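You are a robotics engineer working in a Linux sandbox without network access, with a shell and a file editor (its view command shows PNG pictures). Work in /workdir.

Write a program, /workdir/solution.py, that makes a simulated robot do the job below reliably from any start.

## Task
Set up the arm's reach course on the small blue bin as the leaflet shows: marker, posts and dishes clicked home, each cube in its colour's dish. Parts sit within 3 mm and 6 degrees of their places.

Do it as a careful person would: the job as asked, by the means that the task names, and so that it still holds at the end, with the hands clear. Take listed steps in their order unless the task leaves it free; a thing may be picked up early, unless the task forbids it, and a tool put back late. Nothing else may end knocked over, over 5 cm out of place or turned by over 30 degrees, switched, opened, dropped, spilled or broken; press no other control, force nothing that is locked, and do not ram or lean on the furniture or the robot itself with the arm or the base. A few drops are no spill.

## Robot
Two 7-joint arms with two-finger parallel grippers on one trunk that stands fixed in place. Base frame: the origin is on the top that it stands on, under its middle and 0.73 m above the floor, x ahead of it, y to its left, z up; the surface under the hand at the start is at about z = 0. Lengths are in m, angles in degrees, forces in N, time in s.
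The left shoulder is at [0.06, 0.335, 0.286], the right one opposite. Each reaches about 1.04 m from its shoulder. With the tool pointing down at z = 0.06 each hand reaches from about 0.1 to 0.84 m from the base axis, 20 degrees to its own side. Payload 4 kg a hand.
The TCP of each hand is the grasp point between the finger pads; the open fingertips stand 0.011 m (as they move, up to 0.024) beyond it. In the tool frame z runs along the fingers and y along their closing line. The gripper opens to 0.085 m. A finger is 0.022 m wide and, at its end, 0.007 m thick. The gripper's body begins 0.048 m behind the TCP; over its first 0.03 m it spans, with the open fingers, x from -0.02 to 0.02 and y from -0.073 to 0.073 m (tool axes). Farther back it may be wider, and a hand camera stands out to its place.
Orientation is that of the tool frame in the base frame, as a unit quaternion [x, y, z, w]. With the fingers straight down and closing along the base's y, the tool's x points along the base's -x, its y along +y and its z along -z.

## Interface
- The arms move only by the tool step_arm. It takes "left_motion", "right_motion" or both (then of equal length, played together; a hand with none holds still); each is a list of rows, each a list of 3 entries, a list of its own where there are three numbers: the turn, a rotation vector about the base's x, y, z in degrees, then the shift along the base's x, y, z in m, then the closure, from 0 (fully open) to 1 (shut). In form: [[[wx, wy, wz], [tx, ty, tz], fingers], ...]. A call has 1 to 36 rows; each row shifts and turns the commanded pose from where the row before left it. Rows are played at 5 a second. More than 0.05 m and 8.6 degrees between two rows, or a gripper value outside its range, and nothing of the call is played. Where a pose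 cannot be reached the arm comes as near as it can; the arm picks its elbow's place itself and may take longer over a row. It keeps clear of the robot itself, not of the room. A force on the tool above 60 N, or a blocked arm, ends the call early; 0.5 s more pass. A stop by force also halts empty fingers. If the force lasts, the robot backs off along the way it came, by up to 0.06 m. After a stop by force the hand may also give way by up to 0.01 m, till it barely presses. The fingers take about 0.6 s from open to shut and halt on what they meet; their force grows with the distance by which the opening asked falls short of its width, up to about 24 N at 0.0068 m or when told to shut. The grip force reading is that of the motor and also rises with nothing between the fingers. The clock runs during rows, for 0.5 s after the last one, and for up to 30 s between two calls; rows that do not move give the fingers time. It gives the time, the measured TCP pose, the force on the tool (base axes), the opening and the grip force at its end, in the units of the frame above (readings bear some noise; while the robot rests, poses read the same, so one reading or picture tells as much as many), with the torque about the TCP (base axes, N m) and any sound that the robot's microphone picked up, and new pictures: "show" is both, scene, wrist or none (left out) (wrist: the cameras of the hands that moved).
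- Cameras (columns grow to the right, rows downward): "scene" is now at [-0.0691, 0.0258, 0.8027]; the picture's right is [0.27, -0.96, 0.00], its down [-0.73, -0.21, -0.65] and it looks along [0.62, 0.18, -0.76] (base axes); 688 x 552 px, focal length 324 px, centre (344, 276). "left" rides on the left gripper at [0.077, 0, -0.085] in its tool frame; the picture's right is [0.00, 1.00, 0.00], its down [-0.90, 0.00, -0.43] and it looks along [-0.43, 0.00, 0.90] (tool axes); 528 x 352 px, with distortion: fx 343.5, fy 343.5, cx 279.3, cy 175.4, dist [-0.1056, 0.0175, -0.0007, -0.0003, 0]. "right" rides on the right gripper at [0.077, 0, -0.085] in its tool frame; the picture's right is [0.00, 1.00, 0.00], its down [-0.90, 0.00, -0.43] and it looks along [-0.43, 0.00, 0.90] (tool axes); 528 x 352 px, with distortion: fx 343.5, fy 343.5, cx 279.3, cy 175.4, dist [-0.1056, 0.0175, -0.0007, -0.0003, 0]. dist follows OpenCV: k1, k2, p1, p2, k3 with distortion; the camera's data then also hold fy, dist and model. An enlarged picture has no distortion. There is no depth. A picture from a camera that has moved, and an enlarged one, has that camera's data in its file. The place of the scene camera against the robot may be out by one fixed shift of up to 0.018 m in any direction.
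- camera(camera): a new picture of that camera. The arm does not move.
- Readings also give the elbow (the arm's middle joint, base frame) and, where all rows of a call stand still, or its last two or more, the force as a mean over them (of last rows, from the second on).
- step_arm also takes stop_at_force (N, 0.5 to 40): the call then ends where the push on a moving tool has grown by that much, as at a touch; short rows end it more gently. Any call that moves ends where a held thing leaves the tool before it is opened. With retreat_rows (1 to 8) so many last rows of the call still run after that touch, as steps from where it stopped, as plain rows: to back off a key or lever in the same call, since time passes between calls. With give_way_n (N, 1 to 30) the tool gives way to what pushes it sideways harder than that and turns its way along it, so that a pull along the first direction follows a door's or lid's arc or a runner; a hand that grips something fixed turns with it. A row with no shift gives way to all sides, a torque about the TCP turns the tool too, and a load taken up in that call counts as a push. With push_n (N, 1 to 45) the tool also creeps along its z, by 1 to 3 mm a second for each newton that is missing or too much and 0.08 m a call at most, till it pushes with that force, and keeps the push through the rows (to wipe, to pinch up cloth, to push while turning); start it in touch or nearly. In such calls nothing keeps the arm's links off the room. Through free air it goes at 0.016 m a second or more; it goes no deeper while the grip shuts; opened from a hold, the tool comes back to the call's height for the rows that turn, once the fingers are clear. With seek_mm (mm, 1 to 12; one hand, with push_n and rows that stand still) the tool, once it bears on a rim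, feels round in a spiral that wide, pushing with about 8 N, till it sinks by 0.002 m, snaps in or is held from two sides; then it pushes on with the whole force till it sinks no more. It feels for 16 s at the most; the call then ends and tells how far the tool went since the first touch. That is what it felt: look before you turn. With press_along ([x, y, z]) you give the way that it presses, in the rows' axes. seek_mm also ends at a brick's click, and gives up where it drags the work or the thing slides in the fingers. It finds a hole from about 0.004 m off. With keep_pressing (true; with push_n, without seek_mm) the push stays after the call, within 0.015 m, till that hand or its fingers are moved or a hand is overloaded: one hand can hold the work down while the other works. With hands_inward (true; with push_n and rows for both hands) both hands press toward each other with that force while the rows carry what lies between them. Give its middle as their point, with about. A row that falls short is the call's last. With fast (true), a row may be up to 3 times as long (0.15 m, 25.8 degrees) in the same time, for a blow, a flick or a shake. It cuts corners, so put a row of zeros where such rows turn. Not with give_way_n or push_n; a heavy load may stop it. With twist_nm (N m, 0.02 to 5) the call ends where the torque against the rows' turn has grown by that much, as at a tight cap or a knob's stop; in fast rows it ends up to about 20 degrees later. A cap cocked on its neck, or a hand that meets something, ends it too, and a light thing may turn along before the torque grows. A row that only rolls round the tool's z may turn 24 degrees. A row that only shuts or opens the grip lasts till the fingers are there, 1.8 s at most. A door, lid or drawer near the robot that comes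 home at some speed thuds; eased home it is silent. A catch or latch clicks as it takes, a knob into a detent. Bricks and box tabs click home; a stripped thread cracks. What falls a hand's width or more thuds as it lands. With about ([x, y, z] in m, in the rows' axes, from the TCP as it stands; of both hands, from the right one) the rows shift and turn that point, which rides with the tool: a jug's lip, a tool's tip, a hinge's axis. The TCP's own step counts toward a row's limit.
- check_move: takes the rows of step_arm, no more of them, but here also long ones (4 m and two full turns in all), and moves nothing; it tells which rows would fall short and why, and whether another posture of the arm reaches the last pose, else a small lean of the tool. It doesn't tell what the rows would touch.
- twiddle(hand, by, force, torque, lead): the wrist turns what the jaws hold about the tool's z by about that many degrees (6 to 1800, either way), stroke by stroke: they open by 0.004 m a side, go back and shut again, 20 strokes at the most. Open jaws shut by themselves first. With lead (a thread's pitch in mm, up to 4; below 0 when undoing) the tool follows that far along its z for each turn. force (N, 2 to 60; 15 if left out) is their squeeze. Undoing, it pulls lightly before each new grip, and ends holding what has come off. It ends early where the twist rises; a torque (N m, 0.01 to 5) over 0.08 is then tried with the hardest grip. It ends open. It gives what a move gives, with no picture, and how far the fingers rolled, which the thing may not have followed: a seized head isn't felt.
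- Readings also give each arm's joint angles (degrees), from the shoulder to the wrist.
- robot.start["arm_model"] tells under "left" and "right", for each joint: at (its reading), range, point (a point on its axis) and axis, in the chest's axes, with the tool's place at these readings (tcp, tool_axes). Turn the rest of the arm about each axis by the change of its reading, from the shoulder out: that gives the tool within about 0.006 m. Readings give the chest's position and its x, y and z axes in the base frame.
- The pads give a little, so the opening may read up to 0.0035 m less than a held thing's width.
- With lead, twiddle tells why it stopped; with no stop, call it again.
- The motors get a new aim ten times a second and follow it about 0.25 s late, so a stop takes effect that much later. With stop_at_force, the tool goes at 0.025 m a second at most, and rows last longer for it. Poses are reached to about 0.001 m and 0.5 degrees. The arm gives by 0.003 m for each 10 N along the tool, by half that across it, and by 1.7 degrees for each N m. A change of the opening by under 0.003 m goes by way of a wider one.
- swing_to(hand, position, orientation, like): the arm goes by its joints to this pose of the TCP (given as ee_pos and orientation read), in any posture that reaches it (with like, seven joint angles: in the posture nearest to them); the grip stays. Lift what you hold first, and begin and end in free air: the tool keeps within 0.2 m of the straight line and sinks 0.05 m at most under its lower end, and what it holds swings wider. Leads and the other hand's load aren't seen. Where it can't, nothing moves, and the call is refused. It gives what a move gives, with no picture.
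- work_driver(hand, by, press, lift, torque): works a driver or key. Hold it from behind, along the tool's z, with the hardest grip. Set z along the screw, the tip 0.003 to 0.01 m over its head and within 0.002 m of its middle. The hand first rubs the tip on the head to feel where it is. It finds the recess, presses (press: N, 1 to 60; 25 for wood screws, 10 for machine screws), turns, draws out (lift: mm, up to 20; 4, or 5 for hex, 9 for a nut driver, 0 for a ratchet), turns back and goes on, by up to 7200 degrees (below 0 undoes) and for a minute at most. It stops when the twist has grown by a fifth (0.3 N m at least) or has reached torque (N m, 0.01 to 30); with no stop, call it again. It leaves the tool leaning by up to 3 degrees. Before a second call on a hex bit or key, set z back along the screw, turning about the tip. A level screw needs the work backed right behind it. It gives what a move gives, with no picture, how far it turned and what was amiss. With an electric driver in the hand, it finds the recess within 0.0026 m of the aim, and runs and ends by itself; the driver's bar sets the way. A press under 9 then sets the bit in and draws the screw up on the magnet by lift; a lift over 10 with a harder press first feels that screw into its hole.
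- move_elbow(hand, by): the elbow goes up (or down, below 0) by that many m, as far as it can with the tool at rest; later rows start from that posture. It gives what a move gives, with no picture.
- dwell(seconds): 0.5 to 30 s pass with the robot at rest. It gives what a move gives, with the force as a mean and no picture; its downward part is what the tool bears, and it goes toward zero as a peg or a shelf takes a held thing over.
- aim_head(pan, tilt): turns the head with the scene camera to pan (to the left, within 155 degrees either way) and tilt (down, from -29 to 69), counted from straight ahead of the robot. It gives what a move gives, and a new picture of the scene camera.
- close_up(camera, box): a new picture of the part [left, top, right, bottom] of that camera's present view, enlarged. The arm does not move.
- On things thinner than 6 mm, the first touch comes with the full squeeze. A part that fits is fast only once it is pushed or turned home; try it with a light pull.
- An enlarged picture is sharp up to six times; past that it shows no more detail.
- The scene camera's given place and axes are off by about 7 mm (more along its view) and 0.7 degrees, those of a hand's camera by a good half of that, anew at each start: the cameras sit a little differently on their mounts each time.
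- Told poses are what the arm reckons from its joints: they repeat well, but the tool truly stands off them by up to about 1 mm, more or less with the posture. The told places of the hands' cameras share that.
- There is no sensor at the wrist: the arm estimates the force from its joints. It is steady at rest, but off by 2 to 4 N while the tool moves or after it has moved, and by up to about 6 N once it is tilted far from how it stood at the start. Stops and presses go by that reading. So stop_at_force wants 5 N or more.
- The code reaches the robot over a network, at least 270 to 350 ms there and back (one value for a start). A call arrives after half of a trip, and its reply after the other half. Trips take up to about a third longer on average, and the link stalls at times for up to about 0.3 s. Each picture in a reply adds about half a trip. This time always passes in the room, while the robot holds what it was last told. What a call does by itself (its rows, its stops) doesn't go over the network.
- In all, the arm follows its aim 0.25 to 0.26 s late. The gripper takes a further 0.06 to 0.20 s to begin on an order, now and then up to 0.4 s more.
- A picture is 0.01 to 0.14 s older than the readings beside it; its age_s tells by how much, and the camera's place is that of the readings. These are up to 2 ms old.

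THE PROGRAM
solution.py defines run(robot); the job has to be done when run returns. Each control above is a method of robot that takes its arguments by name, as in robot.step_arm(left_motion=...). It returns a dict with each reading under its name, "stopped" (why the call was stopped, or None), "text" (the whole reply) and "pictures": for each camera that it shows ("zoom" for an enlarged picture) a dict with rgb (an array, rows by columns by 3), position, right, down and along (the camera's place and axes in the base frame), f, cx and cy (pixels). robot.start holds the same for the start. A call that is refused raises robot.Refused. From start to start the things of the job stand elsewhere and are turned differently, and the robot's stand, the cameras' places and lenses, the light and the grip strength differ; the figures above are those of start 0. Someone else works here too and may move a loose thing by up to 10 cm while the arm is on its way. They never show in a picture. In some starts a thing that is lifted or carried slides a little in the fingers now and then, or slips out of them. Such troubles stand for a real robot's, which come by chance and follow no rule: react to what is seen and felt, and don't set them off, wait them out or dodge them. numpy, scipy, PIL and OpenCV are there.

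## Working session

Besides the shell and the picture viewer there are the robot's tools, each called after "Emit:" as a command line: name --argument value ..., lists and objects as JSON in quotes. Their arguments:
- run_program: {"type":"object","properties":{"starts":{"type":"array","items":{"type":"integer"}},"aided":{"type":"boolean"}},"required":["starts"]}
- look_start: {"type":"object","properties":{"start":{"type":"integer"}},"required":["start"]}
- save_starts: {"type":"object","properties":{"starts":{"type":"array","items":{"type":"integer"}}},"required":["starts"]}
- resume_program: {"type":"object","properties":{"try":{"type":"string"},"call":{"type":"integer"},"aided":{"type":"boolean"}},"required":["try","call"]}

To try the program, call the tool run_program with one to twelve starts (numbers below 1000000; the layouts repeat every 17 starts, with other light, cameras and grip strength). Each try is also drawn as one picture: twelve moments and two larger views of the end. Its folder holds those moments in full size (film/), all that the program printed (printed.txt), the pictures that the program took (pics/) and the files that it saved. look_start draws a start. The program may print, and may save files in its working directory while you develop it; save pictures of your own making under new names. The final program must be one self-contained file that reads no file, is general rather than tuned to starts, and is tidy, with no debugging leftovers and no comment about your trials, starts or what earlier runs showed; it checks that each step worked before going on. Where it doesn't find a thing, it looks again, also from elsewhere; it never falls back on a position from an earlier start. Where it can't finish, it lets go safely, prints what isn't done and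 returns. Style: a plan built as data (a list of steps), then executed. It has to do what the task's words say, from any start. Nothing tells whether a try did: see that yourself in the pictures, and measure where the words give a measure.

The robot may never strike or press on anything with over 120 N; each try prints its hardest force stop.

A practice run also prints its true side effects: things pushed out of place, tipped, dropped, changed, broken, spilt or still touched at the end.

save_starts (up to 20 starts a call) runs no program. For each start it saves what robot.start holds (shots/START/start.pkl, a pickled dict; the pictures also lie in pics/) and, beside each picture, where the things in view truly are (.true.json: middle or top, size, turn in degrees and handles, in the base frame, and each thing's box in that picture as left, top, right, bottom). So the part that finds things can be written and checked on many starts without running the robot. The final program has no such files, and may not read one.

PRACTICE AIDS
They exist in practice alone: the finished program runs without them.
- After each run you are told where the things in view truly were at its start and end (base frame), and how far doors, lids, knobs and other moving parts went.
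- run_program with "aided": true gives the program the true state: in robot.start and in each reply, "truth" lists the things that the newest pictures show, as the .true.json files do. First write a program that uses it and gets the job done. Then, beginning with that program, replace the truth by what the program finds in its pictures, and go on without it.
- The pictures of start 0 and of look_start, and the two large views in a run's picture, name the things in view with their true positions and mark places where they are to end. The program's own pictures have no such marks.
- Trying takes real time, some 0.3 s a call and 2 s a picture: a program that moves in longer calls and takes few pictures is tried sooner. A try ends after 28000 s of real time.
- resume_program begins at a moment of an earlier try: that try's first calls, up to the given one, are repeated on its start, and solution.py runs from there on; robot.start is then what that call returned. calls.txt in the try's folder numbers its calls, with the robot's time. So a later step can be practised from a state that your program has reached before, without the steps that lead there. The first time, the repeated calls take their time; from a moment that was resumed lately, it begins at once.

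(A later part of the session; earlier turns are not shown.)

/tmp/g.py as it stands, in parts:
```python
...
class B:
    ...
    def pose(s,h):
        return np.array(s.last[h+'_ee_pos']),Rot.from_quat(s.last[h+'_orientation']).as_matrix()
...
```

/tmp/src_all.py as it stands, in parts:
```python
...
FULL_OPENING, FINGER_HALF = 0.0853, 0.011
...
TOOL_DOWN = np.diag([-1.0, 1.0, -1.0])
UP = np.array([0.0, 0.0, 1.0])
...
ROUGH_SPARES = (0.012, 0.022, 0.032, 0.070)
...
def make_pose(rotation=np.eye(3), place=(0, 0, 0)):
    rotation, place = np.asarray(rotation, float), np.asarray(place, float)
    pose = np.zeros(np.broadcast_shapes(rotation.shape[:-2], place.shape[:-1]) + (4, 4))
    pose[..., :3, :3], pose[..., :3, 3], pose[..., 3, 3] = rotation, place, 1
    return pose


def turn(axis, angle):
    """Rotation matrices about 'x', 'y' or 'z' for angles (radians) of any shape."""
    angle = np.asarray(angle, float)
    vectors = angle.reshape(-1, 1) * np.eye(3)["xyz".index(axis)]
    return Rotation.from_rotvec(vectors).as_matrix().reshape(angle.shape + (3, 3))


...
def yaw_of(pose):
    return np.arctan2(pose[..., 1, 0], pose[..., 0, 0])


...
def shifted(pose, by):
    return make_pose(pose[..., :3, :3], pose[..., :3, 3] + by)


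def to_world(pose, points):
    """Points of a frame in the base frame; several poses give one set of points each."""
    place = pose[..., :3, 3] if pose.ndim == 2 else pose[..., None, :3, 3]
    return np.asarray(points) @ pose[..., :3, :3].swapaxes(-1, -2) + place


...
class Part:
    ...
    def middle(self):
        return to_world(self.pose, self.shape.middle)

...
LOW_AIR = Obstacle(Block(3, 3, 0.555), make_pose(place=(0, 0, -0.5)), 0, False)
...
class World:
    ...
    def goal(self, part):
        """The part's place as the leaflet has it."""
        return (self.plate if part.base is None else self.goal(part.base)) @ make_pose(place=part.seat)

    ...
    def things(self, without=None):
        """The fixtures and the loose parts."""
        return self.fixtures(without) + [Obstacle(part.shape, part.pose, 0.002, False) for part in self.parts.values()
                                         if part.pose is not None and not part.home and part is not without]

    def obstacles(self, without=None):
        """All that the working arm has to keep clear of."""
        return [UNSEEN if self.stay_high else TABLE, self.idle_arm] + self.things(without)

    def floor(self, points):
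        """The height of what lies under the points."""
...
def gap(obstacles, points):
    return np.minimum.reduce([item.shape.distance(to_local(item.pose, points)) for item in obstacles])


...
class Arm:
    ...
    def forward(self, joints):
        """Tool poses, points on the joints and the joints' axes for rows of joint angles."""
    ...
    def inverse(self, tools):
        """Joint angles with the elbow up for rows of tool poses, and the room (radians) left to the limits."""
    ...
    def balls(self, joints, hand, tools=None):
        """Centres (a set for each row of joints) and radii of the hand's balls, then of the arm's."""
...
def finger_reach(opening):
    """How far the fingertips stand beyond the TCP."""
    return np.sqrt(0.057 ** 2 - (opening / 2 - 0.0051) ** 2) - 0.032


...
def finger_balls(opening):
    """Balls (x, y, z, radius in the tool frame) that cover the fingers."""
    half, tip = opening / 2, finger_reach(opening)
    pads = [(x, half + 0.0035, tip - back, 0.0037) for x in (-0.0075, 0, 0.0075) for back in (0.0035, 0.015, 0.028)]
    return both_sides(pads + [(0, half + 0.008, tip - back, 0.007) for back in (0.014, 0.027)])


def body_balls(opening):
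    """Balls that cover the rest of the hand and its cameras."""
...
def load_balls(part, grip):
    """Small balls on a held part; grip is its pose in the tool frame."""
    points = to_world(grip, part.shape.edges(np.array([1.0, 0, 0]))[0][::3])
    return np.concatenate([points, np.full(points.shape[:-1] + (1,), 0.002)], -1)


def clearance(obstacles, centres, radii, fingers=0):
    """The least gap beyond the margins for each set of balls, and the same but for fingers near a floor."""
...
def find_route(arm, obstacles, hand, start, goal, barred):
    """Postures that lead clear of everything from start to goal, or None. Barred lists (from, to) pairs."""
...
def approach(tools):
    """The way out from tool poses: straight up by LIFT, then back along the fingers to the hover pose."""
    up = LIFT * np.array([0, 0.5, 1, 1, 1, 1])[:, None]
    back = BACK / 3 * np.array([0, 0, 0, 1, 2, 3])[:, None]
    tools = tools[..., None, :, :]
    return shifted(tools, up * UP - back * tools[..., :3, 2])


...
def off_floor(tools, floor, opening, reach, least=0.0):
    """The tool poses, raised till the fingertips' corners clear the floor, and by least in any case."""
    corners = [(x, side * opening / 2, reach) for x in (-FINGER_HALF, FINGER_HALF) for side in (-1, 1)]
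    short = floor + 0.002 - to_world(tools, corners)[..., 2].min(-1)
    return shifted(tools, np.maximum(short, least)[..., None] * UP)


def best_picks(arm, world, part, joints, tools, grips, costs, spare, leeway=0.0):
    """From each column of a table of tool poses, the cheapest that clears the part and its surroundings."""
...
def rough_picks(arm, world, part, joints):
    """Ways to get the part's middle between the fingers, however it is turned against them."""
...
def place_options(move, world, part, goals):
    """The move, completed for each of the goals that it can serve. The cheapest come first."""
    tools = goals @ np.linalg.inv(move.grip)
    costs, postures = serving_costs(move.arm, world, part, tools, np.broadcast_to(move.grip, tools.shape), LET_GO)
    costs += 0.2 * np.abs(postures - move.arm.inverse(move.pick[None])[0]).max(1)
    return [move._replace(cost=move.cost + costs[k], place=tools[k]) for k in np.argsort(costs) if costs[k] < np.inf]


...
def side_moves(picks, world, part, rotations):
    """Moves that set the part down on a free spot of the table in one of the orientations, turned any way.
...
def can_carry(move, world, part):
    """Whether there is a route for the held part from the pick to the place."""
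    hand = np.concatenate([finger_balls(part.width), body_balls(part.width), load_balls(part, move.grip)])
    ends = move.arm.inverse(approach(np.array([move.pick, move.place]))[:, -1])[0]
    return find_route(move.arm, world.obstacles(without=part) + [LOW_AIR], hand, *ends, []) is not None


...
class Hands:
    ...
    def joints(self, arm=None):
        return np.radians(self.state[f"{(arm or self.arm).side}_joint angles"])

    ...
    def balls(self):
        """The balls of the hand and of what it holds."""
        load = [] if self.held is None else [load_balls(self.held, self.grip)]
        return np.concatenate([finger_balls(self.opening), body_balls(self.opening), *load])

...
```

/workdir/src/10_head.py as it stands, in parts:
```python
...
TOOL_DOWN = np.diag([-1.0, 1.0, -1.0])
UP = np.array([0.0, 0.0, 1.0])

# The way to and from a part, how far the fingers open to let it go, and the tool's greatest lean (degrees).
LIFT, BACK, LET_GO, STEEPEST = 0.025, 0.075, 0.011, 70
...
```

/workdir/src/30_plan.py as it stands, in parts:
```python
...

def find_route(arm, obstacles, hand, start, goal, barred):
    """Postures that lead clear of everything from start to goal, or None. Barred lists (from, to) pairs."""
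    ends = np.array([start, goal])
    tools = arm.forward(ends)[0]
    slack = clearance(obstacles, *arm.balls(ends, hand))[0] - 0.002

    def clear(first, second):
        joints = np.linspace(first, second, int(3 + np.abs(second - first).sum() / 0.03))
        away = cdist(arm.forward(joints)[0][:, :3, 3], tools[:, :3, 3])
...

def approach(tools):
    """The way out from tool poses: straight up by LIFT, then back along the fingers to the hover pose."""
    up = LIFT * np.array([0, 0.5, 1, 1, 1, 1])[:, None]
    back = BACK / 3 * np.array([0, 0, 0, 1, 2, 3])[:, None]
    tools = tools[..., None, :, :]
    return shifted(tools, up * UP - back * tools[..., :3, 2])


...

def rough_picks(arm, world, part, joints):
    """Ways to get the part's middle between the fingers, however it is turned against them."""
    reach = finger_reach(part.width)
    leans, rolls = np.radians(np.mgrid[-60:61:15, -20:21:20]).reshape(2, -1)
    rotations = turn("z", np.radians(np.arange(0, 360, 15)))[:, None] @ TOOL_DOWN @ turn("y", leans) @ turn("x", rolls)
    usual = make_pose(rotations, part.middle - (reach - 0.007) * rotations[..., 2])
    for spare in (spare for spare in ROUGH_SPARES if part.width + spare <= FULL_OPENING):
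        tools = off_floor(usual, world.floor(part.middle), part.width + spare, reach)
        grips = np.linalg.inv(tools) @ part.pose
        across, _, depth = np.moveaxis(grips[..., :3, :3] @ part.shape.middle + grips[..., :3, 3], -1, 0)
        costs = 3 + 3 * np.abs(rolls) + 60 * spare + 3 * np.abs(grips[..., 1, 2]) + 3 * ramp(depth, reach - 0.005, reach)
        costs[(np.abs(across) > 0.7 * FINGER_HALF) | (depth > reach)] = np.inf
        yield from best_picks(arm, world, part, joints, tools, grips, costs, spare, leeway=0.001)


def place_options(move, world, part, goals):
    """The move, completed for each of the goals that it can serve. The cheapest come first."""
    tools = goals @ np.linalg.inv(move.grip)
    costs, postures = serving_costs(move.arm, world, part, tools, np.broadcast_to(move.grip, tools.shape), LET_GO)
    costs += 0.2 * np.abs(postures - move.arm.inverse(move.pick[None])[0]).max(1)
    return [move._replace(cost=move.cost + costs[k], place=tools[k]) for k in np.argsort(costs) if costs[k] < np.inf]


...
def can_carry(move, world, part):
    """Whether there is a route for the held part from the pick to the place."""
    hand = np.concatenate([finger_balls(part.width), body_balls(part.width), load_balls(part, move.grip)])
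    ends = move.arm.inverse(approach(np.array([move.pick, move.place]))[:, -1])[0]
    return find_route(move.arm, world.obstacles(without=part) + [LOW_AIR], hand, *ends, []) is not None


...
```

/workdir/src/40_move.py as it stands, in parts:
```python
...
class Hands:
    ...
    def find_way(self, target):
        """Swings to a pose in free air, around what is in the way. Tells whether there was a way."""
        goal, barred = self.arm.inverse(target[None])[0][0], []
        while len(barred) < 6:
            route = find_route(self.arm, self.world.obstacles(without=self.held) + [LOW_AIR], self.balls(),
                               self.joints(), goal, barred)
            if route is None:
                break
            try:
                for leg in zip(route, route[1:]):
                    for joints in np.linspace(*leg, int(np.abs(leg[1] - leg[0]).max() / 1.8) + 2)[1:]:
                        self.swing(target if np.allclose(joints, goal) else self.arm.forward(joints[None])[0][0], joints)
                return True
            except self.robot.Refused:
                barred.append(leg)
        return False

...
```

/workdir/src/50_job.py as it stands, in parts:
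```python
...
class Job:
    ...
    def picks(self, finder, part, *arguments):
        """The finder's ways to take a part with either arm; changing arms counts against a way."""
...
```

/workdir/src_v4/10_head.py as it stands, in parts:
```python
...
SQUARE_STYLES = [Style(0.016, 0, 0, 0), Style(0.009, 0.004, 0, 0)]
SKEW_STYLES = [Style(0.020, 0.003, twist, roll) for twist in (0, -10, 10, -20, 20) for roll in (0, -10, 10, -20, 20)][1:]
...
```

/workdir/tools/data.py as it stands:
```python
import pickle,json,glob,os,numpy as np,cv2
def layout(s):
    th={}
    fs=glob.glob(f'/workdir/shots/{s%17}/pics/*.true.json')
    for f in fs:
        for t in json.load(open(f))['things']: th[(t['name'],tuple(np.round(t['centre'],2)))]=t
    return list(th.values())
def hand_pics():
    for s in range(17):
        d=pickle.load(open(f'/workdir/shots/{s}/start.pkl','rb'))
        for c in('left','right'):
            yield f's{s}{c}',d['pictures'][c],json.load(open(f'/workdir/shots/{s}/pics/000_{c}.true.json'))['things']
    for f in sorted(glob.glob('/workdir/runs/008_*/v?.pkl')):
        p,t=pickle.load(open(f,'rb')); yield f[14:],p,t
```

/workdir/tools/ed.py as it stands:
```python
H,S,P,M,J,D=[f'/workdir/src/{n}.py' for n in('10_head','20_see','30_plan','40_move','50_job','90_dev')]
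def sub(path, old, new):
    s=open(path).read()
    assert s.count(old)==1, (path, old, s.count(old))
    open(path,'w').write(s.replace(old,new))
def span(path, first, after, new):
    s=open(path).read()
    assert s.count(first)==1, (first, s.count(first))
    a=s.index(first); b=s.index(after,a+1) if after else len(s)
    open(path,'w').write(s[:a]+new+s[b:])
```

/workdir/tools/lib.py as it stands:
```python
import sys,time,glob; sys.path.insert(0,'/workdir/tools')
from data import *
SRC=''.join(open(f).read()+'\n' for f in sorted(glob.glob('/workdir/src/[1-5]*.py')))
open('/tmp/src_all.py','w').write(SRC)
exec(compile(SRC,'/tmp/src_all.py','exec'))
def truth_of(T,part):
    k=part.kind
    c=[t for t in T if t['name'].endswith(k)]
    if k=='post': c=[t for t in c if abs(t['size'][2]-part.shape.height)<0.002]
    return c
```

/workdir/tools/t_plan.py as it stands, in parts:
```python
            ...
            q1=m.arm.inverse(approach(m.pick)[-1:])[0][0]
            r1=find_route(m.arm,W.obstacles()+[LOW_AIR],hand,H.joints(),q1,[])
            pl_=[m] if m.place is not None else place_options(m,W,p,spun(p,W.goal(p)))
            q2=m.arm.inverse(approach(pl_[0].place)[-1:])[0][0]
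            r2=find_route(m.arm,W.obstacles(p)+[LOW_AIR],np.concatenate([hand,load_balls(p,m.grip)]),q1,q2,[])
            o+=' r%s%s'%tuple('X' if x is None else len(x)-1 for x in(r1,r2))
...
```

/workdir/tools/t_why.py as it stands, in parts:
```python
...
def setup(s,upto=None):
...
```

```bash
cd /workdir && export OMP_NUM_THREADS=1 && cat /tmp/p1.txt | tail -6; cat > /tmp/w3.py <<'EOF'
import sys; sys.path.insert(0,'/workdir/tools')
from t_why import *
J,k=setup(3,'yellow cube'); W=J.world; H=J.hands
W.table_spots += [*to_world(W.plate, [(x * 0.08, y * 0.14, 0) for x in (-1, 1) for y in (-1, 1)]), *(arm.shoulder for arm in H.arms)]
print(W.plate[:3,3],np.degrees(yaw_of(W.plate)),W.leaflet[:3,3],np.degrees(yaw_of(W.leaflet)))
for n in ('yellow cube','green cube','orange cube','pink cube'):
    p=W.parts[n]; t0=time.time(); ps=J.picks(rough_picks,p); print(n,p.middle.round(3),np.degrees(yaw_of(p.pose)).round(),len(ps),[round(m.cost,1) for m in ps[:5]],'%.1fs'%(time.time()-t0))
    t0=time.time(); ms=side_moves(ps,W,p,[p.pose[:3,:3]]); print('   ',len(ms),[can_carry(m,W,p) for m in ms[:4]],'%.1fs'%(time.time()-t0))
x,y=np.meshgrid(np.arange(-.3,.6,.001),np.arange(.5,-.4,-.001)); im=np.zeros(x.shape+(3,),np.uint8)
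for z in np.arange(0.005,0.3,0.01):
    m=gap(W.things(),np.stack([x,y,0*x+z],-1))<0; im[m]=cv2.applyColorMap(np.uint8([[z*800]]),cv2.COLORMAP_JET)[0,0]
cv2.imwrite('/tmp/o.png',im)
EOF
python3 /tmp/w3.py
```

```text
3: !!the yellow cube cannot be reached oc a30 c8.1 SIDE[ 0.22 -0.13] rX4 sp12 | 51s
4: 6s
5: 6s
6: 6s
7: sm a-30 c2.5 r12 sp16 | 6s
8: od a50 c3.3 r22 sp16 | 6s
[0.258 0.08  0.133] 89.99999999999999 [-0.11  0.1   0.  ] 89.99999999999999
yellow cube [0.09  0.223 0.016] 173.0 0 [] 1.0s
    0 [] 0.0s
green cube [0.292 0.337 0.016] -112.0 119 [np.float64(4.2), np.float64(4.5), np.float64(4.5), np.float64(4.7), np.float64(5.0)] 0.9s
    48 [True, True, True, True] 0.8s
orange cube [0.02  0.136 0.016] 114.0 24 [np.float64(7.5), np.float64(7.7), np.float64(8.2), np.float64(8.3), np.float64(8.7)] 1.2s
    48 [False, False, False, False] 7.3s
pink cube [0.376 0.312 0.016] -13.0 121 [np.float64(4.0), np.float64(4.1), np.float64(4.5), np.float64(4.6), np.float64(4.6)] 1.0s
    48 [True, True, True, True] 0.3s
```

View /tmp/o.png

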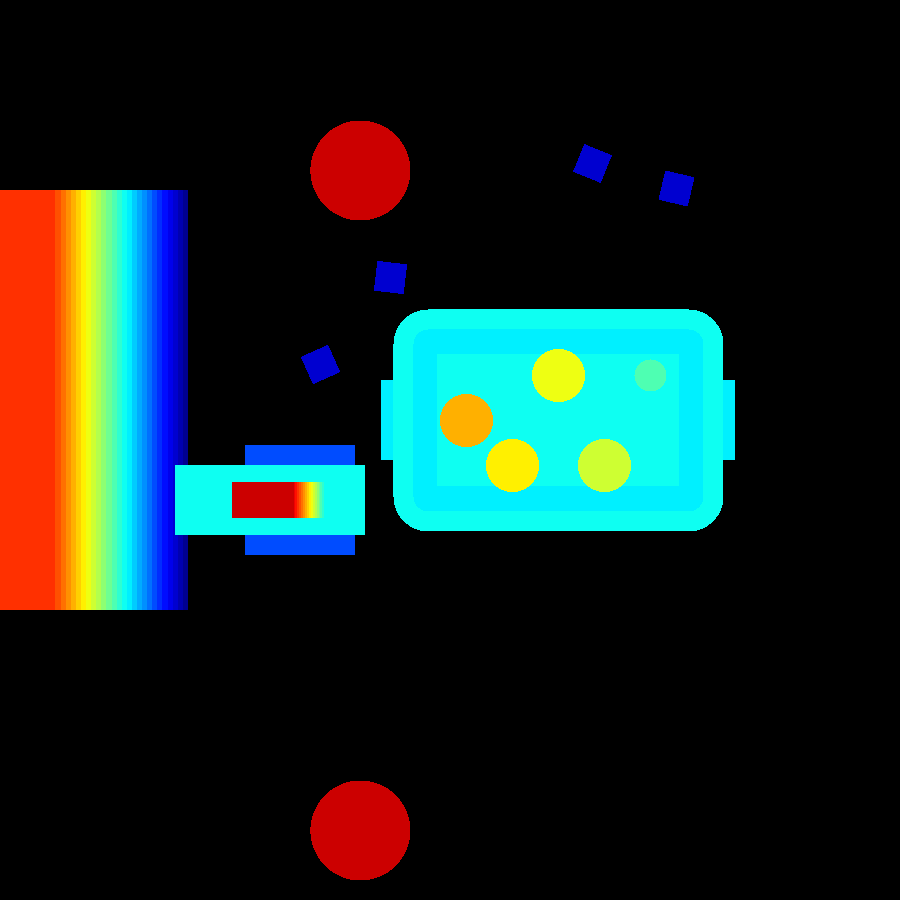

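```bash
cd /workdir && export OMP_NUM_THREADS=1 && grep -E " move .*cube|aim .*" runs/013_start54/log.txt | tail -18 | cut -c1-150; mkdir -p /tmp/old && sed 's#/workdir/src/#/workdir/src_v4/#; s#/tmp/src_all.py#/tmp/src_old.py#g' tools/lib.py > /tmp/old/lib.py && sed "s#sys.path.insert(0,'/workdir/tools')#sys.path.insert(0,'/tmp/old')#" tools/t_why.py > /tmp/old/t_why.py && cat > /tmp/w3o.py <<'EOF'
import sys; sys.path.insert(0,'/tmp/old')
from t_why import *
J,k=setup(3,'yellow cube'); W=J.world; H=J.hands
W.table_spots += [*to_world(W.plate, [(x * 0.08, y * 0.14, 0) for x in (-1, 1) for y in (-1, 1)]), *(arm.shoulder for arm in H.arms)]
for n in ('yellow cube','orange cube'):
    p=W.parts[n]; ps=J.picks(p,p.pose,SQUARE_STYLES+SKEW_STYLES); print(n,len(ps))
    for m in ps[:12]:
        mv=side_moves([m],W,p)
        print('  ',m.arm.side,'%.1f'%m.cost,m.spare,'z',m.pick[:3,2].round(2),'y',m.pick[:3,1].round(2),'tcp-mid',((m.pick[:3,3]-p.middle)*1000).round(1),[can_carry(x,W,p) for x in mv[:2]])
EOF
python3 /tmp/w3o.py
```

```text
 556.9  move yellow cube left lean-10 cost0.5 spare16 
 562.5    aim ok s0.98 at[0.375, 0.311, 0.016] err[-1.3, -1.2, -0.5] tilt0.0/0 dyaw-1 moved [-0.1, 0.7, 0.0]
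 567.1    aim ok s0.98 at[0.374, 0.31, 0.016] err[-1.7, -1.8, -0.5] tilt0.0/0 dyaw-1 moved [-0.3, -0.5, 0.0]
 592.4  move green cube left lean-21 cost5.0 spare20 SIDE [ 0.06 -0.17  0.04]
 634.5    aim ok s1.00 at[0.02, 0.137, 0.016] err[0.1, 1.3, -0.5] tilt0.0/0 dyaw0 moved [-3.6, 0.1, 0.0]
 639.1    aim ok s1.00 at[0.017, 0.136, 0.016] err[-2.9, 0.1, -0.5] tilt0.0/0 dyaw-0 moved [-2.9, -1.3, 0.0]
 676.6  move green cube left lean0 cost0.5 spare16 
 680.9    aim ok s0.96 at[0.047, -0.181, 0.015] err[-0.4, -0.6, -1.4] tilt0.1/0 dyaw-1 moved [-7.7, -5.8, 0.0]
 685.3    aim ok s0.98 at[0.047, -0.181, 0.015] err[-0.1, -1.0, -1.4] tilt0.1/0 dyaw1 moved [0.3, -0.4, 0.0]
 712.1  move orange cube left lean-20 cost1.8 spare16 
 723.8    aim ok s0.98 at[0.29, 0.336, 0.016] err[-1.5, -0.9, -0.5] tilt0.0/0 dyaw0 moved [0.3, -1.0, 0.0]
 728.2    aim ok s0.98 at[0.29, 0.336, 0.016] err[-1.9, -1.4, -0.5] tilt0.0/0 dyaw-0 moved [-0.4, -0.5, 0.0]
 766.2  move pink cube left lean42 cost8.2 spare20 SIDE [0.41 0.28 0.04]
 817.9    aim ok s0.97 at[0.089, 0.222, 0.016] err[-0.8, -1.0, -0.5] tilt0.0/0 dyaw1 moved [1.6, -1.5, 0.0]
 822.3    aim ok s0.98 at[0.089, 0.222, 0.016] err[-0.6, -1.4, -0.5] tilt0.0/0 dyaw1 moved [0.2, -0.4, 0.0]
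 855.5  move pink cube left lean10 cost0.7 spare16 
 860.4    aim ok s0.95 at[0.398, 0.281, 0.014] err[-0.7, 0.3, -1.9] tilt0.1/0 dyaw0 moved [-7.3, -1.6, 0.0]
 864.9    aim ok s0.95 at[0.399, 0.281, 0.014] err[0.1, 0.0, -1.9] tilt0.1/0 dyaw1 moved [0.8, -0.3, 0.0]
yellow cube 2
   left 7.1 0.02 z [ 0.64  0.27 -0.72] y [ 0.1  -0.96 -0.26] tcp-mid [-9.  -3.7 23.3] [False, False]
   left 7.2 0.02 z [ 0.64  0.27 -0.72] y [-0.1   0.96  0.26] tcp-mid [-9.  -3.7 23.3] [False, False]
orange cube 33
   right 4.1 0.016 z [ 0.07 -0.16 -0.98] y [0.91 0.41 0.  ] tcp-mid [-1.   2.2 21.1] []
   left 4.2 0.02 z [ 0.52  0.04 -0.85] y [-0.32  0.93 -0.15] tcp-mid [-7.3 -0.6 24.6] [False, False]
   left 4.6 0.02 z [ 0.57 -0.12 -0.81] y [ 0.23 -0.93  0.3 ] tcp-mid [-8.   1.7 24.1] [False, False]
   left 4.7 0.02 z [ 0.58 -0.02 -0.81] y [ 0.38 -0.87  0.3 ] tcp-mid [-8.2  0.3 24.1] [True, False]
   left 4.8 0.02 z [ 0.52 -0.05 -0.85] y [-0.15  0.98 -0.15] tcp-mid [-7.3  0.7 24.6] [False, False]
   right 4.9 0.016 z [ 0.07 -0.16 -0.98] y [-0.91 -0.41  0.  ] tcp-mid [-1.   2.2 21.1] []
   left 5.0 0.02 z [ 0.47 -0.02 -0.88] y [-0.57  0.76 -0.32] tcp-mid [-6.6  0.3 24.1] [False, False]
   left 5.0 0.02 z [ 0.57 -0.1  -0.81] y [-0.56 -0.78 -0.3 ] tcp-mid [-8.   1.4 24.1] [False, False]
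   right 5.0 0.02 z [ 0.04 -0.17 -0.98] y [-0.24  0.96 -0.17] tcp-mid [-0.6  2.4 22.3] []
   left 5.0 0.02 z [ 0.58  0.08 -0.81] y [ 0.53 -0.79  0.3 ] tcp-mid [-8.1 -1.1 24.1] [False, False]
   left 5.0 0.02 z [ 0.5   0.03 -0.87] y [-0.07  1.    0.  ] tcp-mid [-7.  -0.5 24.8] [False, False]
   left 5.0 0.02 z [ 0.47 -0.02 -0.88] y [ 0.57 -0.76  0.32] tcp-mid [-6.6  0.3 24.1] [True, True]
```

```bash
cd /workdir && export OMP_NUM_THREADS=1 && python3 - <<'EOF'
import sys; sys.path.insert(0,'/workdir/tools')
from ed import *
span(P,'def rough_picks(','def place_options(','''def rough_picks(arm, world, part, joints):
    """Ways to get the part's middle between the fingers, however it is turned against them."""
    reach = finger_reach(part.width)
    for spare in (spare for spare in ROUGH_SPARES if part.width + spare <= FULL_OPENING):
        yaws, leans, rolls, offsets = RANDOM.uniform(-1, 1, (4, 250, 12)) * np.reshape([np.pi, 1.05, 0.4, 0.005], (4, 1, 1))
        rotations = turn("z", yaws) @ TOOL_DOWN @ turn("y", leans) @ turn("x", rolls)
        tips = part.middle + offsets[..., None] * rotations[..., 0] + 0.003 * rotations[..., 2]
        tools = off_floor(make_pose(rotations, tips - reach * rotations[..., 2]), world.floor(part.middle),
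                          part.width + spare, reach)
        grips = np.linalg.inv(tools) @ part.pose
        across, _, depth = np.moveaxis(grips[..., :3, :3] @ part.shape.middle + grips[..., :3, 3], -1, 0)
        costs = 3 + 3 * np.abs(rolls) + 60 * spare + 100 * np.abs(across) + 3 * np.abs(grips[..., 1, 2])
        costs[(np.abs(across) > 0.7 * FINGER_HALF) | (depth > reach - 0.001)] = np.inf
        yield from best_picks(arm, world, part, joints, tools, grips, costs, spare, leeway=0.001)


''')
sub(H,"UP = np.array([0.0, 0.0, 1.0])\n","UP = np.array([0.0, 0.0, 1.0])\nRANDOM = np.random.default_rng(0)\n")
EOF
cat > /tmp/w3.py <<'EOF'
import sys; sys.path.insert(0,'/workdir/tools')
from t_why import *
J,k=setup(3,'yellow cube'); W=J.world; H=J.hands
W.table_spots += [*to_world(W.plate, [(x * 0.08, y * 0.14, 0) for x in (-1, 1) for y in (-1, 1)]), *(arm.shoulder for arm in H.arms)]
for n in ('yellow cube','orange cube'):
    p=W.parts[n]; t0=time.time(); ps=J.picks(rough_picks,p); print(n,len(ps),'%.1fs'%(time.time()-t0))
    for m in ps[:14]:
        mv=side_moves([m],W,p,[p.pose[:3,:3]]); t0=time.time()
        print('  ',m.arm.side,'%.1f'%m.cost,m.spare,'z',m.pick[:3,2].round(2),'y',m.pick[:3,1].round(2),np.degrees(m.arm.inverse(approach(m.pick)[-1:])[0][0]).round(),[(can_carry(x,W,p),x.place[:2,3].round(2).tolist()) for x in mv[:2]],'%.1fs'%(time.time()-t0))
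EOF
python3 /tmp/w3.py
```

```text
yellow cube 9 6.2s
   left 8.7 0.022 z [ 0.69  0.26 -0.68] y [-0.34  0.94  0.02] [139.  36.  -0. 130.  17.  60.   7.] [(False, [0.06, -0.16]), (False, [0.15, -0.13])] 14.5s
   left 8.7 0.022 z [ 0.67  0.21 -0.72] y [-0.41  0.9  -0.12] [141.  34.  -0. 132.  18.  57.  -4.] [(False, [0.06, -0.16]), (False, [0.15, -0.13])] 15.5s
   left 9.2 0.022 z [ 0.67  0.29 -0.68] y [-0.36  0.93  0.04] [137.  36.  -0. 129.  17.  61.   9.] [(False, [0.06, -0.16]), (False, [0.15, -0.13])] 14.8s
   left 9.7 0.032 z [ 0.63  0.25 -0.74] y [-0.44  0.9  -0.07] [137.  31.  -0. 133.  17.  57.   1.] [(False, [0.06, -0.16]), (False, [0.15, -0.13])] 14.6s
   left 10.0 0.022 z [ 0.62  0.26 -0.74] y [-0.53  0.83 -0.16] [136.  31.  -0. 133.  17.  57.  -7.] [(False, [0.06, -0.16]), (False, [0.15, -0.13])] 14.5s
   left 10.4 0.022 z [ 0.71  0.18 -0.68] y [-0.38  0.91 -0.15] [145.  35.  -0. 132.  18.  59.  -7.] [(False, [0.06, -0.16]), (False, [0.06, -0.16])] 14.0s
   left 10.5 0.032 z [ 0.62  0.25 -0.74] y [-0.5   0.86 -0.13] [137.  31.  -0. 133.  17.  57.  -4.] [(False, [0.06, -0.16]), (False, [0.15, -0.13])] 15.8s
   left 10.8 0.032 z [ 0.65  0.28 -0.71] y [-0.22  0.96  0.17] [137.  35.  -0. 130.  16.  60.  20.] [(False, [0.06, -0.16]), (False, [0.15, -0.13])] 14.1s
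   left 10.8 0.022 z [ 0.67  0.25 -0.7 ] y [ 0.16 -0.97 -0.19] [ 138.   34.   -0.  131.   17.   59. -158.] [(False, [0.21, 0.27]), (False, [0.06, -0.16])] 18.1s
orange cube 63 7.0s
   left 7.6 0.022 z [ 0.55  0.   -0.83] y [-0.17 -0.98 -0.12] [ 143.   27.   -0.  127.   23.   57. -149.] [(False, [0.18, -0.21]), (True, [0.06, -0.15])] 16.7s
   left 8.0 0.022 z [ 0.53  0.1  -0.84] y [ 0.15 -0.99 -0.02] [ 137.   28.   -0.  124.   20.   59. -160.] [(True, [0.22, -0.13]), (False, [0.18, -0.21])] 6.7s
   left 8.1 0.012 z [ 0.41  0.02 -0.91] y [-0.32  0.94 -0.12] [135.  19.  -0. 132.  21.  50.   8.] [(False, [0.22, -0.13]), (False, [0.06, -0.16])] 12.2s
   left 8.1 0.022 z [ 0.43  0.03 -0.9 ] y [-0.   -1.   -0.03] [ 136.   20.   -0.  131.   21.   51. -152.] [(False, [0.22, -0.13]), (False, [0.13, -0.14])] 9.7s
   left 8.1 0.012 z [ 0.46  0.11 -0.88] y [-0.09  0.99  0.07] [133.  24.  -0. 126.  18.  55.  28.] [(False, [0.22, -0.13]), (False, [0.06, -0.16])] 5.4s
   left 8.2 0.022 z [ 0.56 -0.02 -0.83] y [-0.36 -0.91 -0.22] [ 146.   27.   -0.  128.   24.   56. -139.] [(False, [0.18, -0.21]), (False, [0.18, -0.21])] 19.1s
   left 8.3 0.022 z [ 0.48 -0.03 -0.88] y [-0.45 -0.87 -0.22] [ 141.   21.   -0.  132.   24.   52. -130.] [(False, [0.23, -0.14]), (False, [0.23, -0.14])] 11.9s
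   right 8.3 0.022 z [ 0.05 -0.17 -0.98] y [ 0.87  0.5  -0.05] [96. 40. -0. 82.  2. 68. 23.] [] 0.0s
   left 8.3 0.022 z [ 0.53  0.05 -0.85] y [-0.28  0.95 -0.12] [140.  26.  -0. 126.  21.  57.   5.] [(False, [0.22, -0.13]), (False, [0.06, -0.16])] 7.5s
   left 8.3 0.022 z [ 0.44  0.05 -0.9 ] y [-0.1   0.99  0.01] [135.  21.  -0. 130.  20.  53.  24.] [(False, [0.22, -0.13]), (False, [0.05, -0.16])] 10.5s
   left 8.4 0.022 z [ 0.51  0.03 -0.86] y [-0.43  0.88 -0.22] [140.  24.  -0. 128.  22.  55.  -6.] [(False, [0.06, -0.16]), (False, [0.05, -0.16])] 11.5s
   left 8.4 0.032 z [ 0.43  0.01 -0.9 ] y [-0.05 -1.   -0.03] [ 137.   19.   -0.  132.   22.   51. -151.] [(False, [0.22, -0.13]), (False, [0.13, -0.13])] 10.0s
   left 8.4 0.032 z [ 0.47 -0.07 -0.88] y [-0.08  0.99 -0.12] [144.  20.  -0. 134.  26.  50.   9.] [(False, [0.22, -0.13]), (False, [0.06, -0.16])] 12.1s
   left 8.4 0.032 z [ 0.52 -0.15 -0.84] y [0.38 0.92 0.07] [151.  22.  -0. 135.  29.  51.  28.] [(False, [0.22, -0.13]), (False, [0.06, -0.16])] 11.0s
```

```bash
cd /workdir && export OMP_NUM_THREADS=1 && python3 - <<'EOF'
import sys; sys.path.insert(0,'/workdir/tools')
from ed import *
span(P,'def find_route(','def approach(','''class Router:
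    """Finds postures that lead clear of everything from start to goal. Barred lists (from, to) pairs to leave out."""

    def __init__(self, arm, obstacles, hand, start, goal, barred=()):
        self.arm, self.obstacles, self.hand, self.barred = arm, obstacles + [LOW_AIR], hand, barred
        self.ends = np.array([start, goal])
        self.tools = arm.forward(self.ends)[0]
        self.slack = self.gaps(self.ends) - 0.002
        self.limits = arm.limits + [[0.05], [-0.05]]

    def route(self):
        """The route over postures near the straight way, or else through a narrow passage; None if there is none."""
        raised, room = self.arm.inverse(np.concatenate([shifted(self.tools, UP * z) for z in (0.04, 0.08, 0.15, 0.25)]))
        lifted = [np.linspace(*self.ends, 7) - np.eye(7)[1] * angle for angle in (0.15, 0.3, 0.5)]
        scattered = np.repeat(lifted[1], 12, 0) + RANDOM.normal(0, 0.3, (84, 7))
        nodes = np.clip(np.concatenate([raised[room > 0.05], *lifted, scattered]), *self.limits)
        route = self.shortest(nodes[self.free(nodes)])
        return self.shortest(self.passage()) if route is None else route

    def gaps(self, joints):
        return clearance(self.obstacles, *self.arm.balls(joints, self.hand))[0]

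    def free(self, joints):
        """Whether postures keep their distance from everything. Near the route's ends, less will do."""
        away = cdist(self.arm.forward(joints)[0][:, :3, 3], self.tools[:, :3, 3])
        return self.gaps(joints) >= np.minimum((self.slack + 0.2 * away).min(1), 0.02)

    def clear(self, first, second):
        return (not any(np.abs(np.array(pair) - [first, second]).max() < 0.05 for pair in self.barred)
                and self.free(np.linspace(first, second, int(3 + np.abs(second - first).sum() / 0.03))).all())

    def shortest(self, nodes):
        """The shortest clear route over some of the nodes, or None."""
        nodes = np.concatenate([self.ends, nodes])
        places = self.arm.forward(nodes)[0][:, :3, 3]
        lengths = (0.3 + cdist(nodes, nodes, "chebyshev") + 0.15 * cdist(nodes, nodes, "cityblock")
                   + 3 * cdist(places, places))
        checked = {}
        while len(checked) < 250:
            before = dijkstra(lengths, indices=0, return_predecessors=True)[1]
            if before[1] < 0:
                break
            route = [1]
            while route[0] != 0:
                route.insert(0, before[route[0]])
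            for leg in zip(route, route[1:]):
                checked[leg] = checked.get(leg) or self.clear(*nodes[list(leg)])
                if not checked[leg]:
                    lengths[leg] = np.inf
                    break
            else:
                return nodes[route]
        return None

    def passage(self):
        """Grows a tree of free postures from each end till they meet. Gives the postures that join the ends."""
        trees = [[[end]] for end in self.ends]
        for _ in range(120):
            trees.reverse()
            own, other = (np.array([branch[-1] for branch in tree]) for tree in trees)
            joining = np.argsort(cdist(other, own).min(1) + RANDOM.uniform(0, 0.5, len(other)))[:3]
            around = own[RANDOM.integers(len(own), size=9)] + RANDOM.normal(0, 0.4, (9, 7)) * (1, 1, 0.3, 1, 1, 1, 1)
            aims = np.concatenate([other[joining], np.clip(around, *self.limits)])
            roots = cdist(aims, own).argmin(1)
            shares = np.minimum(1, 0.9 / (np.abs(aims - own[roots]).sum(1, keepdims=True) + 1e-9))
            lines = np.linspace(own[roots], own[roots] + shares * (aims - own[roots]), 21, axis=1)[:, 1:]
            counts = self.free(lines.reshape(-1, 7)).reshape(len(aims), -1).cumprod(1).sum(1)
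            for k, (root, line, count) in enumerate(zip(roots, lines, counts)):
                if k < len(joining) and count == len(line) and shares[k] == 1:
                    return np.array(trees[0][root] + trees[1][joining[k]])
                if count > 2:
                    trees[0].append(trees[0][root] + [line[count - 2]])
        return self.ends


''')
sub(P,"return find_route(move.arm, world.obstacles(without=part) + [LOW_AIR], hand, *ends, []) is not None","return Router(move.arm, world.obstacles(without=part), hand, *ends).route() is not None")
sub(M,'''            route = find_route(self.arm, self.world.obstacles(without=self.held) + [LOW_AIR], self.balls(),
                               self.joints(), goal, barred)
''','''            obstacles = self.world.obstacles(without=self.held)
            route = Router(self.arm, obstacles, self.balls(), self.joints(), goal, barred).route()
''')
s=open('tools/t_plan.py').read()
s=s.replace("find_route(m.arm,W.obstacles()+[LOW_AIR],hand,H.joints(),q1,[])","Router(m.arm,W.obstacles(),hand,H.joints(),q1).route()").replace("find_route(m.arm,W.obstacles(p)+[LOW_AIR],np.concatenate([hand,load_balls(p,m.grip)]),q1,q2,[])","Router(m.arm,W.obstacles(p),np.concatenate([hand,load_balls(p,m.grip)]),q1,q2).route()")
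open('tools/t_plan.py','w').write(s)
EOF
sed -i 's/ps\[:14\]/ps[:7]/' /tmp/w3.py; python3 /tmp/w3.py
```

```text
yellow cube 9 5.7s
   left 8.7 0.022 z [ 0.69  0.26 -0.68] y [-0.34  0.94  0.02] [139.  36.  -0. 130.  17.  60.   7.] [(True, [0.06, -0.16]), (False, [0.15, -0.13])] 12.2s
   left 8.7 0.022 z [ 0.67  0.21 -0.72] y [-0.41  0.9  -0.12] [141.  34.  -0. 132.  18.  57.  -4.] [(True, [0.06, -0.16]), (False, [0.15, -0.13])] 13.2s
   left 9.2 0.022 z [ 0.67  0.29 -0.68] y [-0.36  0.93  0.04] [137.  36.  -0. 129.  17.  61.   9.] [(True, [0.06, -0.16]), (True, [0.15, -0.13])] 12.9s
   left 9.7 0.032 z [ 0.63  0.25 -0.74] y [-0.44  0.9  -0.07] [137.  31.  -0. 133.  17.  57.   1.] [(False, [0.06, -0.16]), (False, [0.15, -0.13])] 10.0s
   left 10.0 0.022 z [ 0.62  0.26 -0.74] y [-0.53  0.83 -0.16] [136.  31.  -0. 133.  17.  57.  -7.] [(False, [0.06, -0.16]), (True, [0.15, -0.13])] 7.6s
   left 10.4 0.022 z [ 0.71  0.18 -0.68] y [-0.38  0.91 -0.15] [145.  35.  -0. 132.  18.  59.  -7.] [(True, [0.06, -0.16]), (False, [0.06, -0.16])] 10.3s
   left 10.5 0.032 z [ 0.62  0.25 -0.74] y [-0.5   0.86 -0.13] [137.  31.  -0. 133.  17.  57.  -4.] [(False, [0.06, -0.16]), (True, [0.15, -0.13])] 9.9s
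orange cube 62 5.1s
   left 7.1 0.012 z [ 0.51  0.04 -0.86] y [-0.2   0.98 -0.07] [139.  25.  -0. 127.  21.  55.  12.] [(False, [0.22, -0.13]), (True, [0.06, -0.16])] 9.4s
   left 7.4 0.022 z [ 0.54 -0.09 -0.83] y [-0.34 -0.93 -0.12] [ 148.   25.   -0.  131.   27.   54. -148.] [(True, [0.22, -0.13]), (False, [0.18, -0.21])] 7.1s
   left 7.6 0.022 z [ 0.51  0.1  -0.86] y [-0.26  0.96 -0.04] [136.  26.  -0. 125.  19.  57.  13.] [(True, [0.22, -0.13]), (False, [0.06, -0.16])] 4.5s
   left 7.7 0.012 z [ 0.48  0.01 -0.88] y [-0.32  0.93 -0.16] [139.  22.  -0. 131.  22.  53.   2.] [(True, [0.05, -0.16]), (True, [0.14, -0.13])] 9.3s
   right 7.7 0.012 z [ 0.04 -0.14 -0.99] y [ 0.89  0.46 -0.03] [96. 39. -0. 84.  2. 65. 20.] [] 0.0s
   left 7.9 0.022 z [ 0.52  0.05 -0.85] y [-0.43  0.88 -0.2 ] [139.  26.  -0. 126.  21.  56.  -4.] [(True, [0.22, -0.13]), (True, [0.06, -0.16])] 7.9s
   left 7.9 0.022 z [ 0.5   0.01 -0.86] y [-0.3   0.94 -0.17] [141.  24.  -0. 129.  23.  54.   1.] [(True, [0.06, -0.16]), (True, [0.15, -0.13])] 9.0s
```

```bash
cd /workdir && export OMP_NUM_THREADS=1 && cat > /tmp/w4.py <<'EOF'
import sys; sys.path.insert(0,'/workdir/tools')
from t_why import *
import lib
J,k=setup(3,'yellow cube'); W=J.world; H=J.hands
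W.table_spots += [*to_world(W.plate, [(x * 0.08, y * 0.14, 0) for x in (-1, 1) for y in (-1, 1)]), *(arm.shoulder for arm in H.arms)]
cases=[]
for n in ('yellow cube','orange cube'):
    p=W.parts[n]; ps=[m for m in J.picks(rough_picks,p) if m.arm.side=='left']
    for m in ps[:4]:
        mv=side_moves([m],W,p,[p.pose[:3,:3]])[0]
        hand=np.concatenate([finger_balls(p.width), body_balls(p.width), load_balls(p, mv.grip)])
        ends=mv.arm.inverse(approach(np.array([mv.pick, mv.place]))[:, -1])[0]
        cases.append((mv.arm,W.obstacles(without=p),hand,*ends))
        cases.append((mv.arm,W.obstacles(),hand[:-20],H.joints(),ends[0]))
def passage(self,sig,N=300):
        trees = [[[end]] for end in self.ends]
        for it in range(N):
            trees.reverse()
            own, other = (np.array([branch[-1] for branch in tree]) for tree in trees)
            joining = np.argsort(cdist(other, own).min(1) + RANDOM.uniform(0, 0.5, len(other)))[:3]
            around = np.concatenate([own,other])[RANDOM.integers(len(own)+len(other), size=9)] + RANDOM.normal(0, 1, (9, 7)) * sig
            aims = np.concatenate([other[joining], np.clip(around, *self.limits)])
            roots = cdist(aims, own).argmin(1)
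            shares = np.minimum(1, 0.9 / (np.abs(aims - own[roots]).sum(1, keepdims=True) + 1e-9))
            lines = np.linspace(own[roots], own[roots] + shares * (aims - own[roots]), 21, axis=1)[:, 1:]
            counts = self.free(lines.reshape(-1, 7)).reshape(len(aims), -1).cumprod(1).sum(1)
            for k, (root, line, count) in enumerate(zip(roots, lines, counts)):
                if k < len(joining) and count == len(line) and shares[k] == 1:
                    return it,np.array(trees[0][root] + trees[1][joining[k]])
                if count > 2:
                    trees[0].append(trees[0][root] + [line[count - 2]])
        return N,None
sigs=eval(sys.argv[1])
for sig in sigs:
    out=[]; t0=time.time()
    for c in cases:
        R_=Router(*c); it,nodes=passage(R_,np.array(sig)); r=None if nodes is None else R_.shortest(nodes)
        out.append('%d%s'%(it,'' if nodes is None else '/%d/%s'%(len(nodes),'X' if r is None else len(r)-1)))
    print(sig,' '.join(out),'%.0fs'%(time.time()-t0),flush=True)
EOF
(python3 /tmp/w4.py "[[.4,.4,.12,.4,.4,.4,.4],[.5,.6,0,.6,.5,.8,.3]]" > /tmp/a.txt 2>&1 &); python3 /tmp/w4.py "[[.6,.6,.5,.6,.6,.6,.6],[1,1,0,1,1,1,.5]]"; sleep 30; cat /tmp/a.txt
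```

```text
[0.6, 0.6, 0.5, 0.6, 0.6, 0.6, 0.6] 57/24/4 28/19/4 89/21/4 10/12/4 300 300 32/21/4 44/20/3 47/22/4 117/27/3 20/19/5 67/20/3 28/13/6 21/13/3 19/14/5 30/23/2 30s
[1, 1, 0, 1, 1, 1, 0.5] 41/21/4 27/15/3 36/19/3 16/14/3 193/24/X 7/9/3 21/18/3 16/15/2 74/39/X 12/14/4 13/15/4 22/19/4 29/18/5 20/14/3 28/18/6 53/26/2 22s
[0.4, 0.4, 0.12, 0.4, 0.4, 0.4, 0.4] 110/32/X 101/21/3 86/24/4 300 94/34/4 35/17/5 210/29/3 28/14/3 140/31/X 19/17/4 35/18/5 31/17/3 50/19/6 18/14/2 26/17/5 70/26/3 38s
[0.5, 0.6, 0, 0.6, 0.5, 0.8, 0.3] 80/20/3 18/17/3 42/15/4 32/15/4 300 134/21/3 50/16/5 94/17/3 108/31/3 23/18/3 46/17/5 58/25/3 38/20/5 17/13/2 21/16/4 14/15/3 27s
```

```bash
cd /workdir && export OMP_NUM_THREADS=1 && python3 - <<'EOF'
import sys; sys.path.insert(0,'/workdir/tools')
from ed import *
span(P,'    def passage(self):','def approach(','''    def passage(self):
        """Grows a tree of free postures from each end till they meet. Gives the route through them, or None."""
        trees = [[[end]] for end in self.ends]
        for side in (0, 1) * 125:
            own, other = (np.array([branch[-1] for branch in trees[k]]) for k in (side, 1 - side))
            joining = np.argsort(cdist(other, own).min(1) + RANDOM.uniform(0, 0.5, len(other)))[:3]
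            around = RANDOM.choice(np.concatenate([own, other]), 9) + RANDOM.normal(0, (1, 1, 0, 1, 1, 1, 0.5), (9, 7))
            aims = np.concatenate([other[joining], np.clip(around, *self.limits)])
            roots = cdist(aims, own).argmin(1)
            shares = np.minimum(1, 0.9 / (np.abs(aims - own[roots]).sum(1, keepdims=True) + 1e-9))
            lines = np.linspace(own[roots], own[roots] + shares * (aims - own[roots]), 21, axis=1)[:, 1:]
            counts = self.free(lines.reshape(-1, 7)).reshape(len(aims), -1).cumprod(1).sum(1)
            for k, (root, line, count) in enumerate(zip(roots, lines, counts)):
                if k < len(joining) and count == len(line) and shares[k] == 1:
                    return self.shortened((trees[side][root] + trees[1 - side][joining[k]][::-1])[::1 - 2 * side])
                if count > 2:
                    trees[side].append(trees[side][root] + [line[count - 2]])
        return None

    def shortened(self, route):
        """The route without the postures that can be skipped."""
        kept = [0]
        while kept[-1] < len(route) - 1:
            skips = (k for k in range(len(route) - 1, kept[-1] + 1, -1) if self.clear(route[kept[-1]], route[k]))
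            kept.append(next(skips, kept[-1] + 1))
        return np.array(route)[kept]


''')
sub(P,"return self.shortest(self.passage()) if route is None else route","return self.passage() if route is None else route")
sub(P,"while len(checked) < 250:","while len(checked) < 200:")
EOF
sed -i 's/ps\[:7\]/ps[:5]/' /tmp/w3.py; (python3 tools/t_plan.py 3 > /tmp/p1.txt 2>&1 &); python3 /tmp/w3.py; cat /tmp/p1.txt
```

```text
yellow cube 9 5.2s
   left 8.7 0.022 z [ 0.69  0.26 -0.68] y [-0.34  0.94  0.02] [139.  36.  -0. 130.  17.  60.   7.] [(True, [0.06, -0.16]), (True, [0.15, -0.13])] 6.2s
   left 8.7 0.022 z [ 0.67  0.21 -0.72] y [-0.41  0.9  -0.12] [141.  34.  -0. 132.  18.  57.  -4.] [(True, [0.06, -0.16]), (True, [0.15, -0.13])] 7.1s
   left 9.2 0.022 z [ 0.67  0.29 -0.68] y [-0.36  0.93  0.04] [137.  36.  -0. 129.  17.  61.   9.] [(True, [0.06, -0.16]), (True, [0.15, -0.13])] 11.3s
   left 9.7 0.032 z [ 0.63  0.25 -0.74] y [-0.44  0.9  -0.07] [137.  31.  -0. 133.  17.  57.   1.] [(True, [0.06, -0.16]), (True, [0.15, -0.13])] 7.9s
   left 10.0 0.022 z [ 0.62  0.26 -0.74] y [-0.53  0.83 -0.16] [136.  31.  -0. 133.  17.  57.  -7.] [(True, [0.06, -0.16]), (True, [0.15, -0.13])] 5.9s
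orange cube 64 6.5s
   left 7.1 0.012 z [ 0.48  0.03 -0.88] y [-0.26  0.96 -0.11] [138.  23.  -0. 129.  21.  54.   8.] [(True, [0.06, -0.16]), (True, [0.15, -0.13])] 5.9s
   left 7.3 0.012 z [ 0.48  0.08 -0.87] y [-0.25  0.97 -0.05] [136.  25.  -0. 126.  19.  56.  14.] [(True, [0.22, -0.13]), (True, [0.06, -0.16])] 5.0s
   left 7.7 0.012 z [ 0.45  0.07 -0.89] y [-0.11  0.99  0.03] [135.  22.  -0. 128.  19.  53.  25.] [(True, [0.22, -0.13]), (True, [0.06, -0.16])] 4.6s
   left 7.8 0.012 z [ 0.47 -0.06 -0.88] y [-0.42  0.86 -0.28] [144.  20.  -0. 133.  25.  51. -13.] [(True, [0.22, -0.13]), (True, [0.06, -0.16])] 5.7s
   left 7.8 0.022 z [ 0.52  0.09 -0.85] y [-0.11  0.99  0.03] [137.  26.  -0. 125.  20.  58.  22.] [(True, [0.22, -0.13]), (True, [0.06, -0.16])] 2.4s
3: yc a-44 c9.3 SIDE[ 0.06 -0.16] r36 sp22 | oc(R) a-10 c4.4 SIDE[0.23 0.29] r45 sp16 | pc(R) a10 c0.5 r11 sp16 | 30s
```

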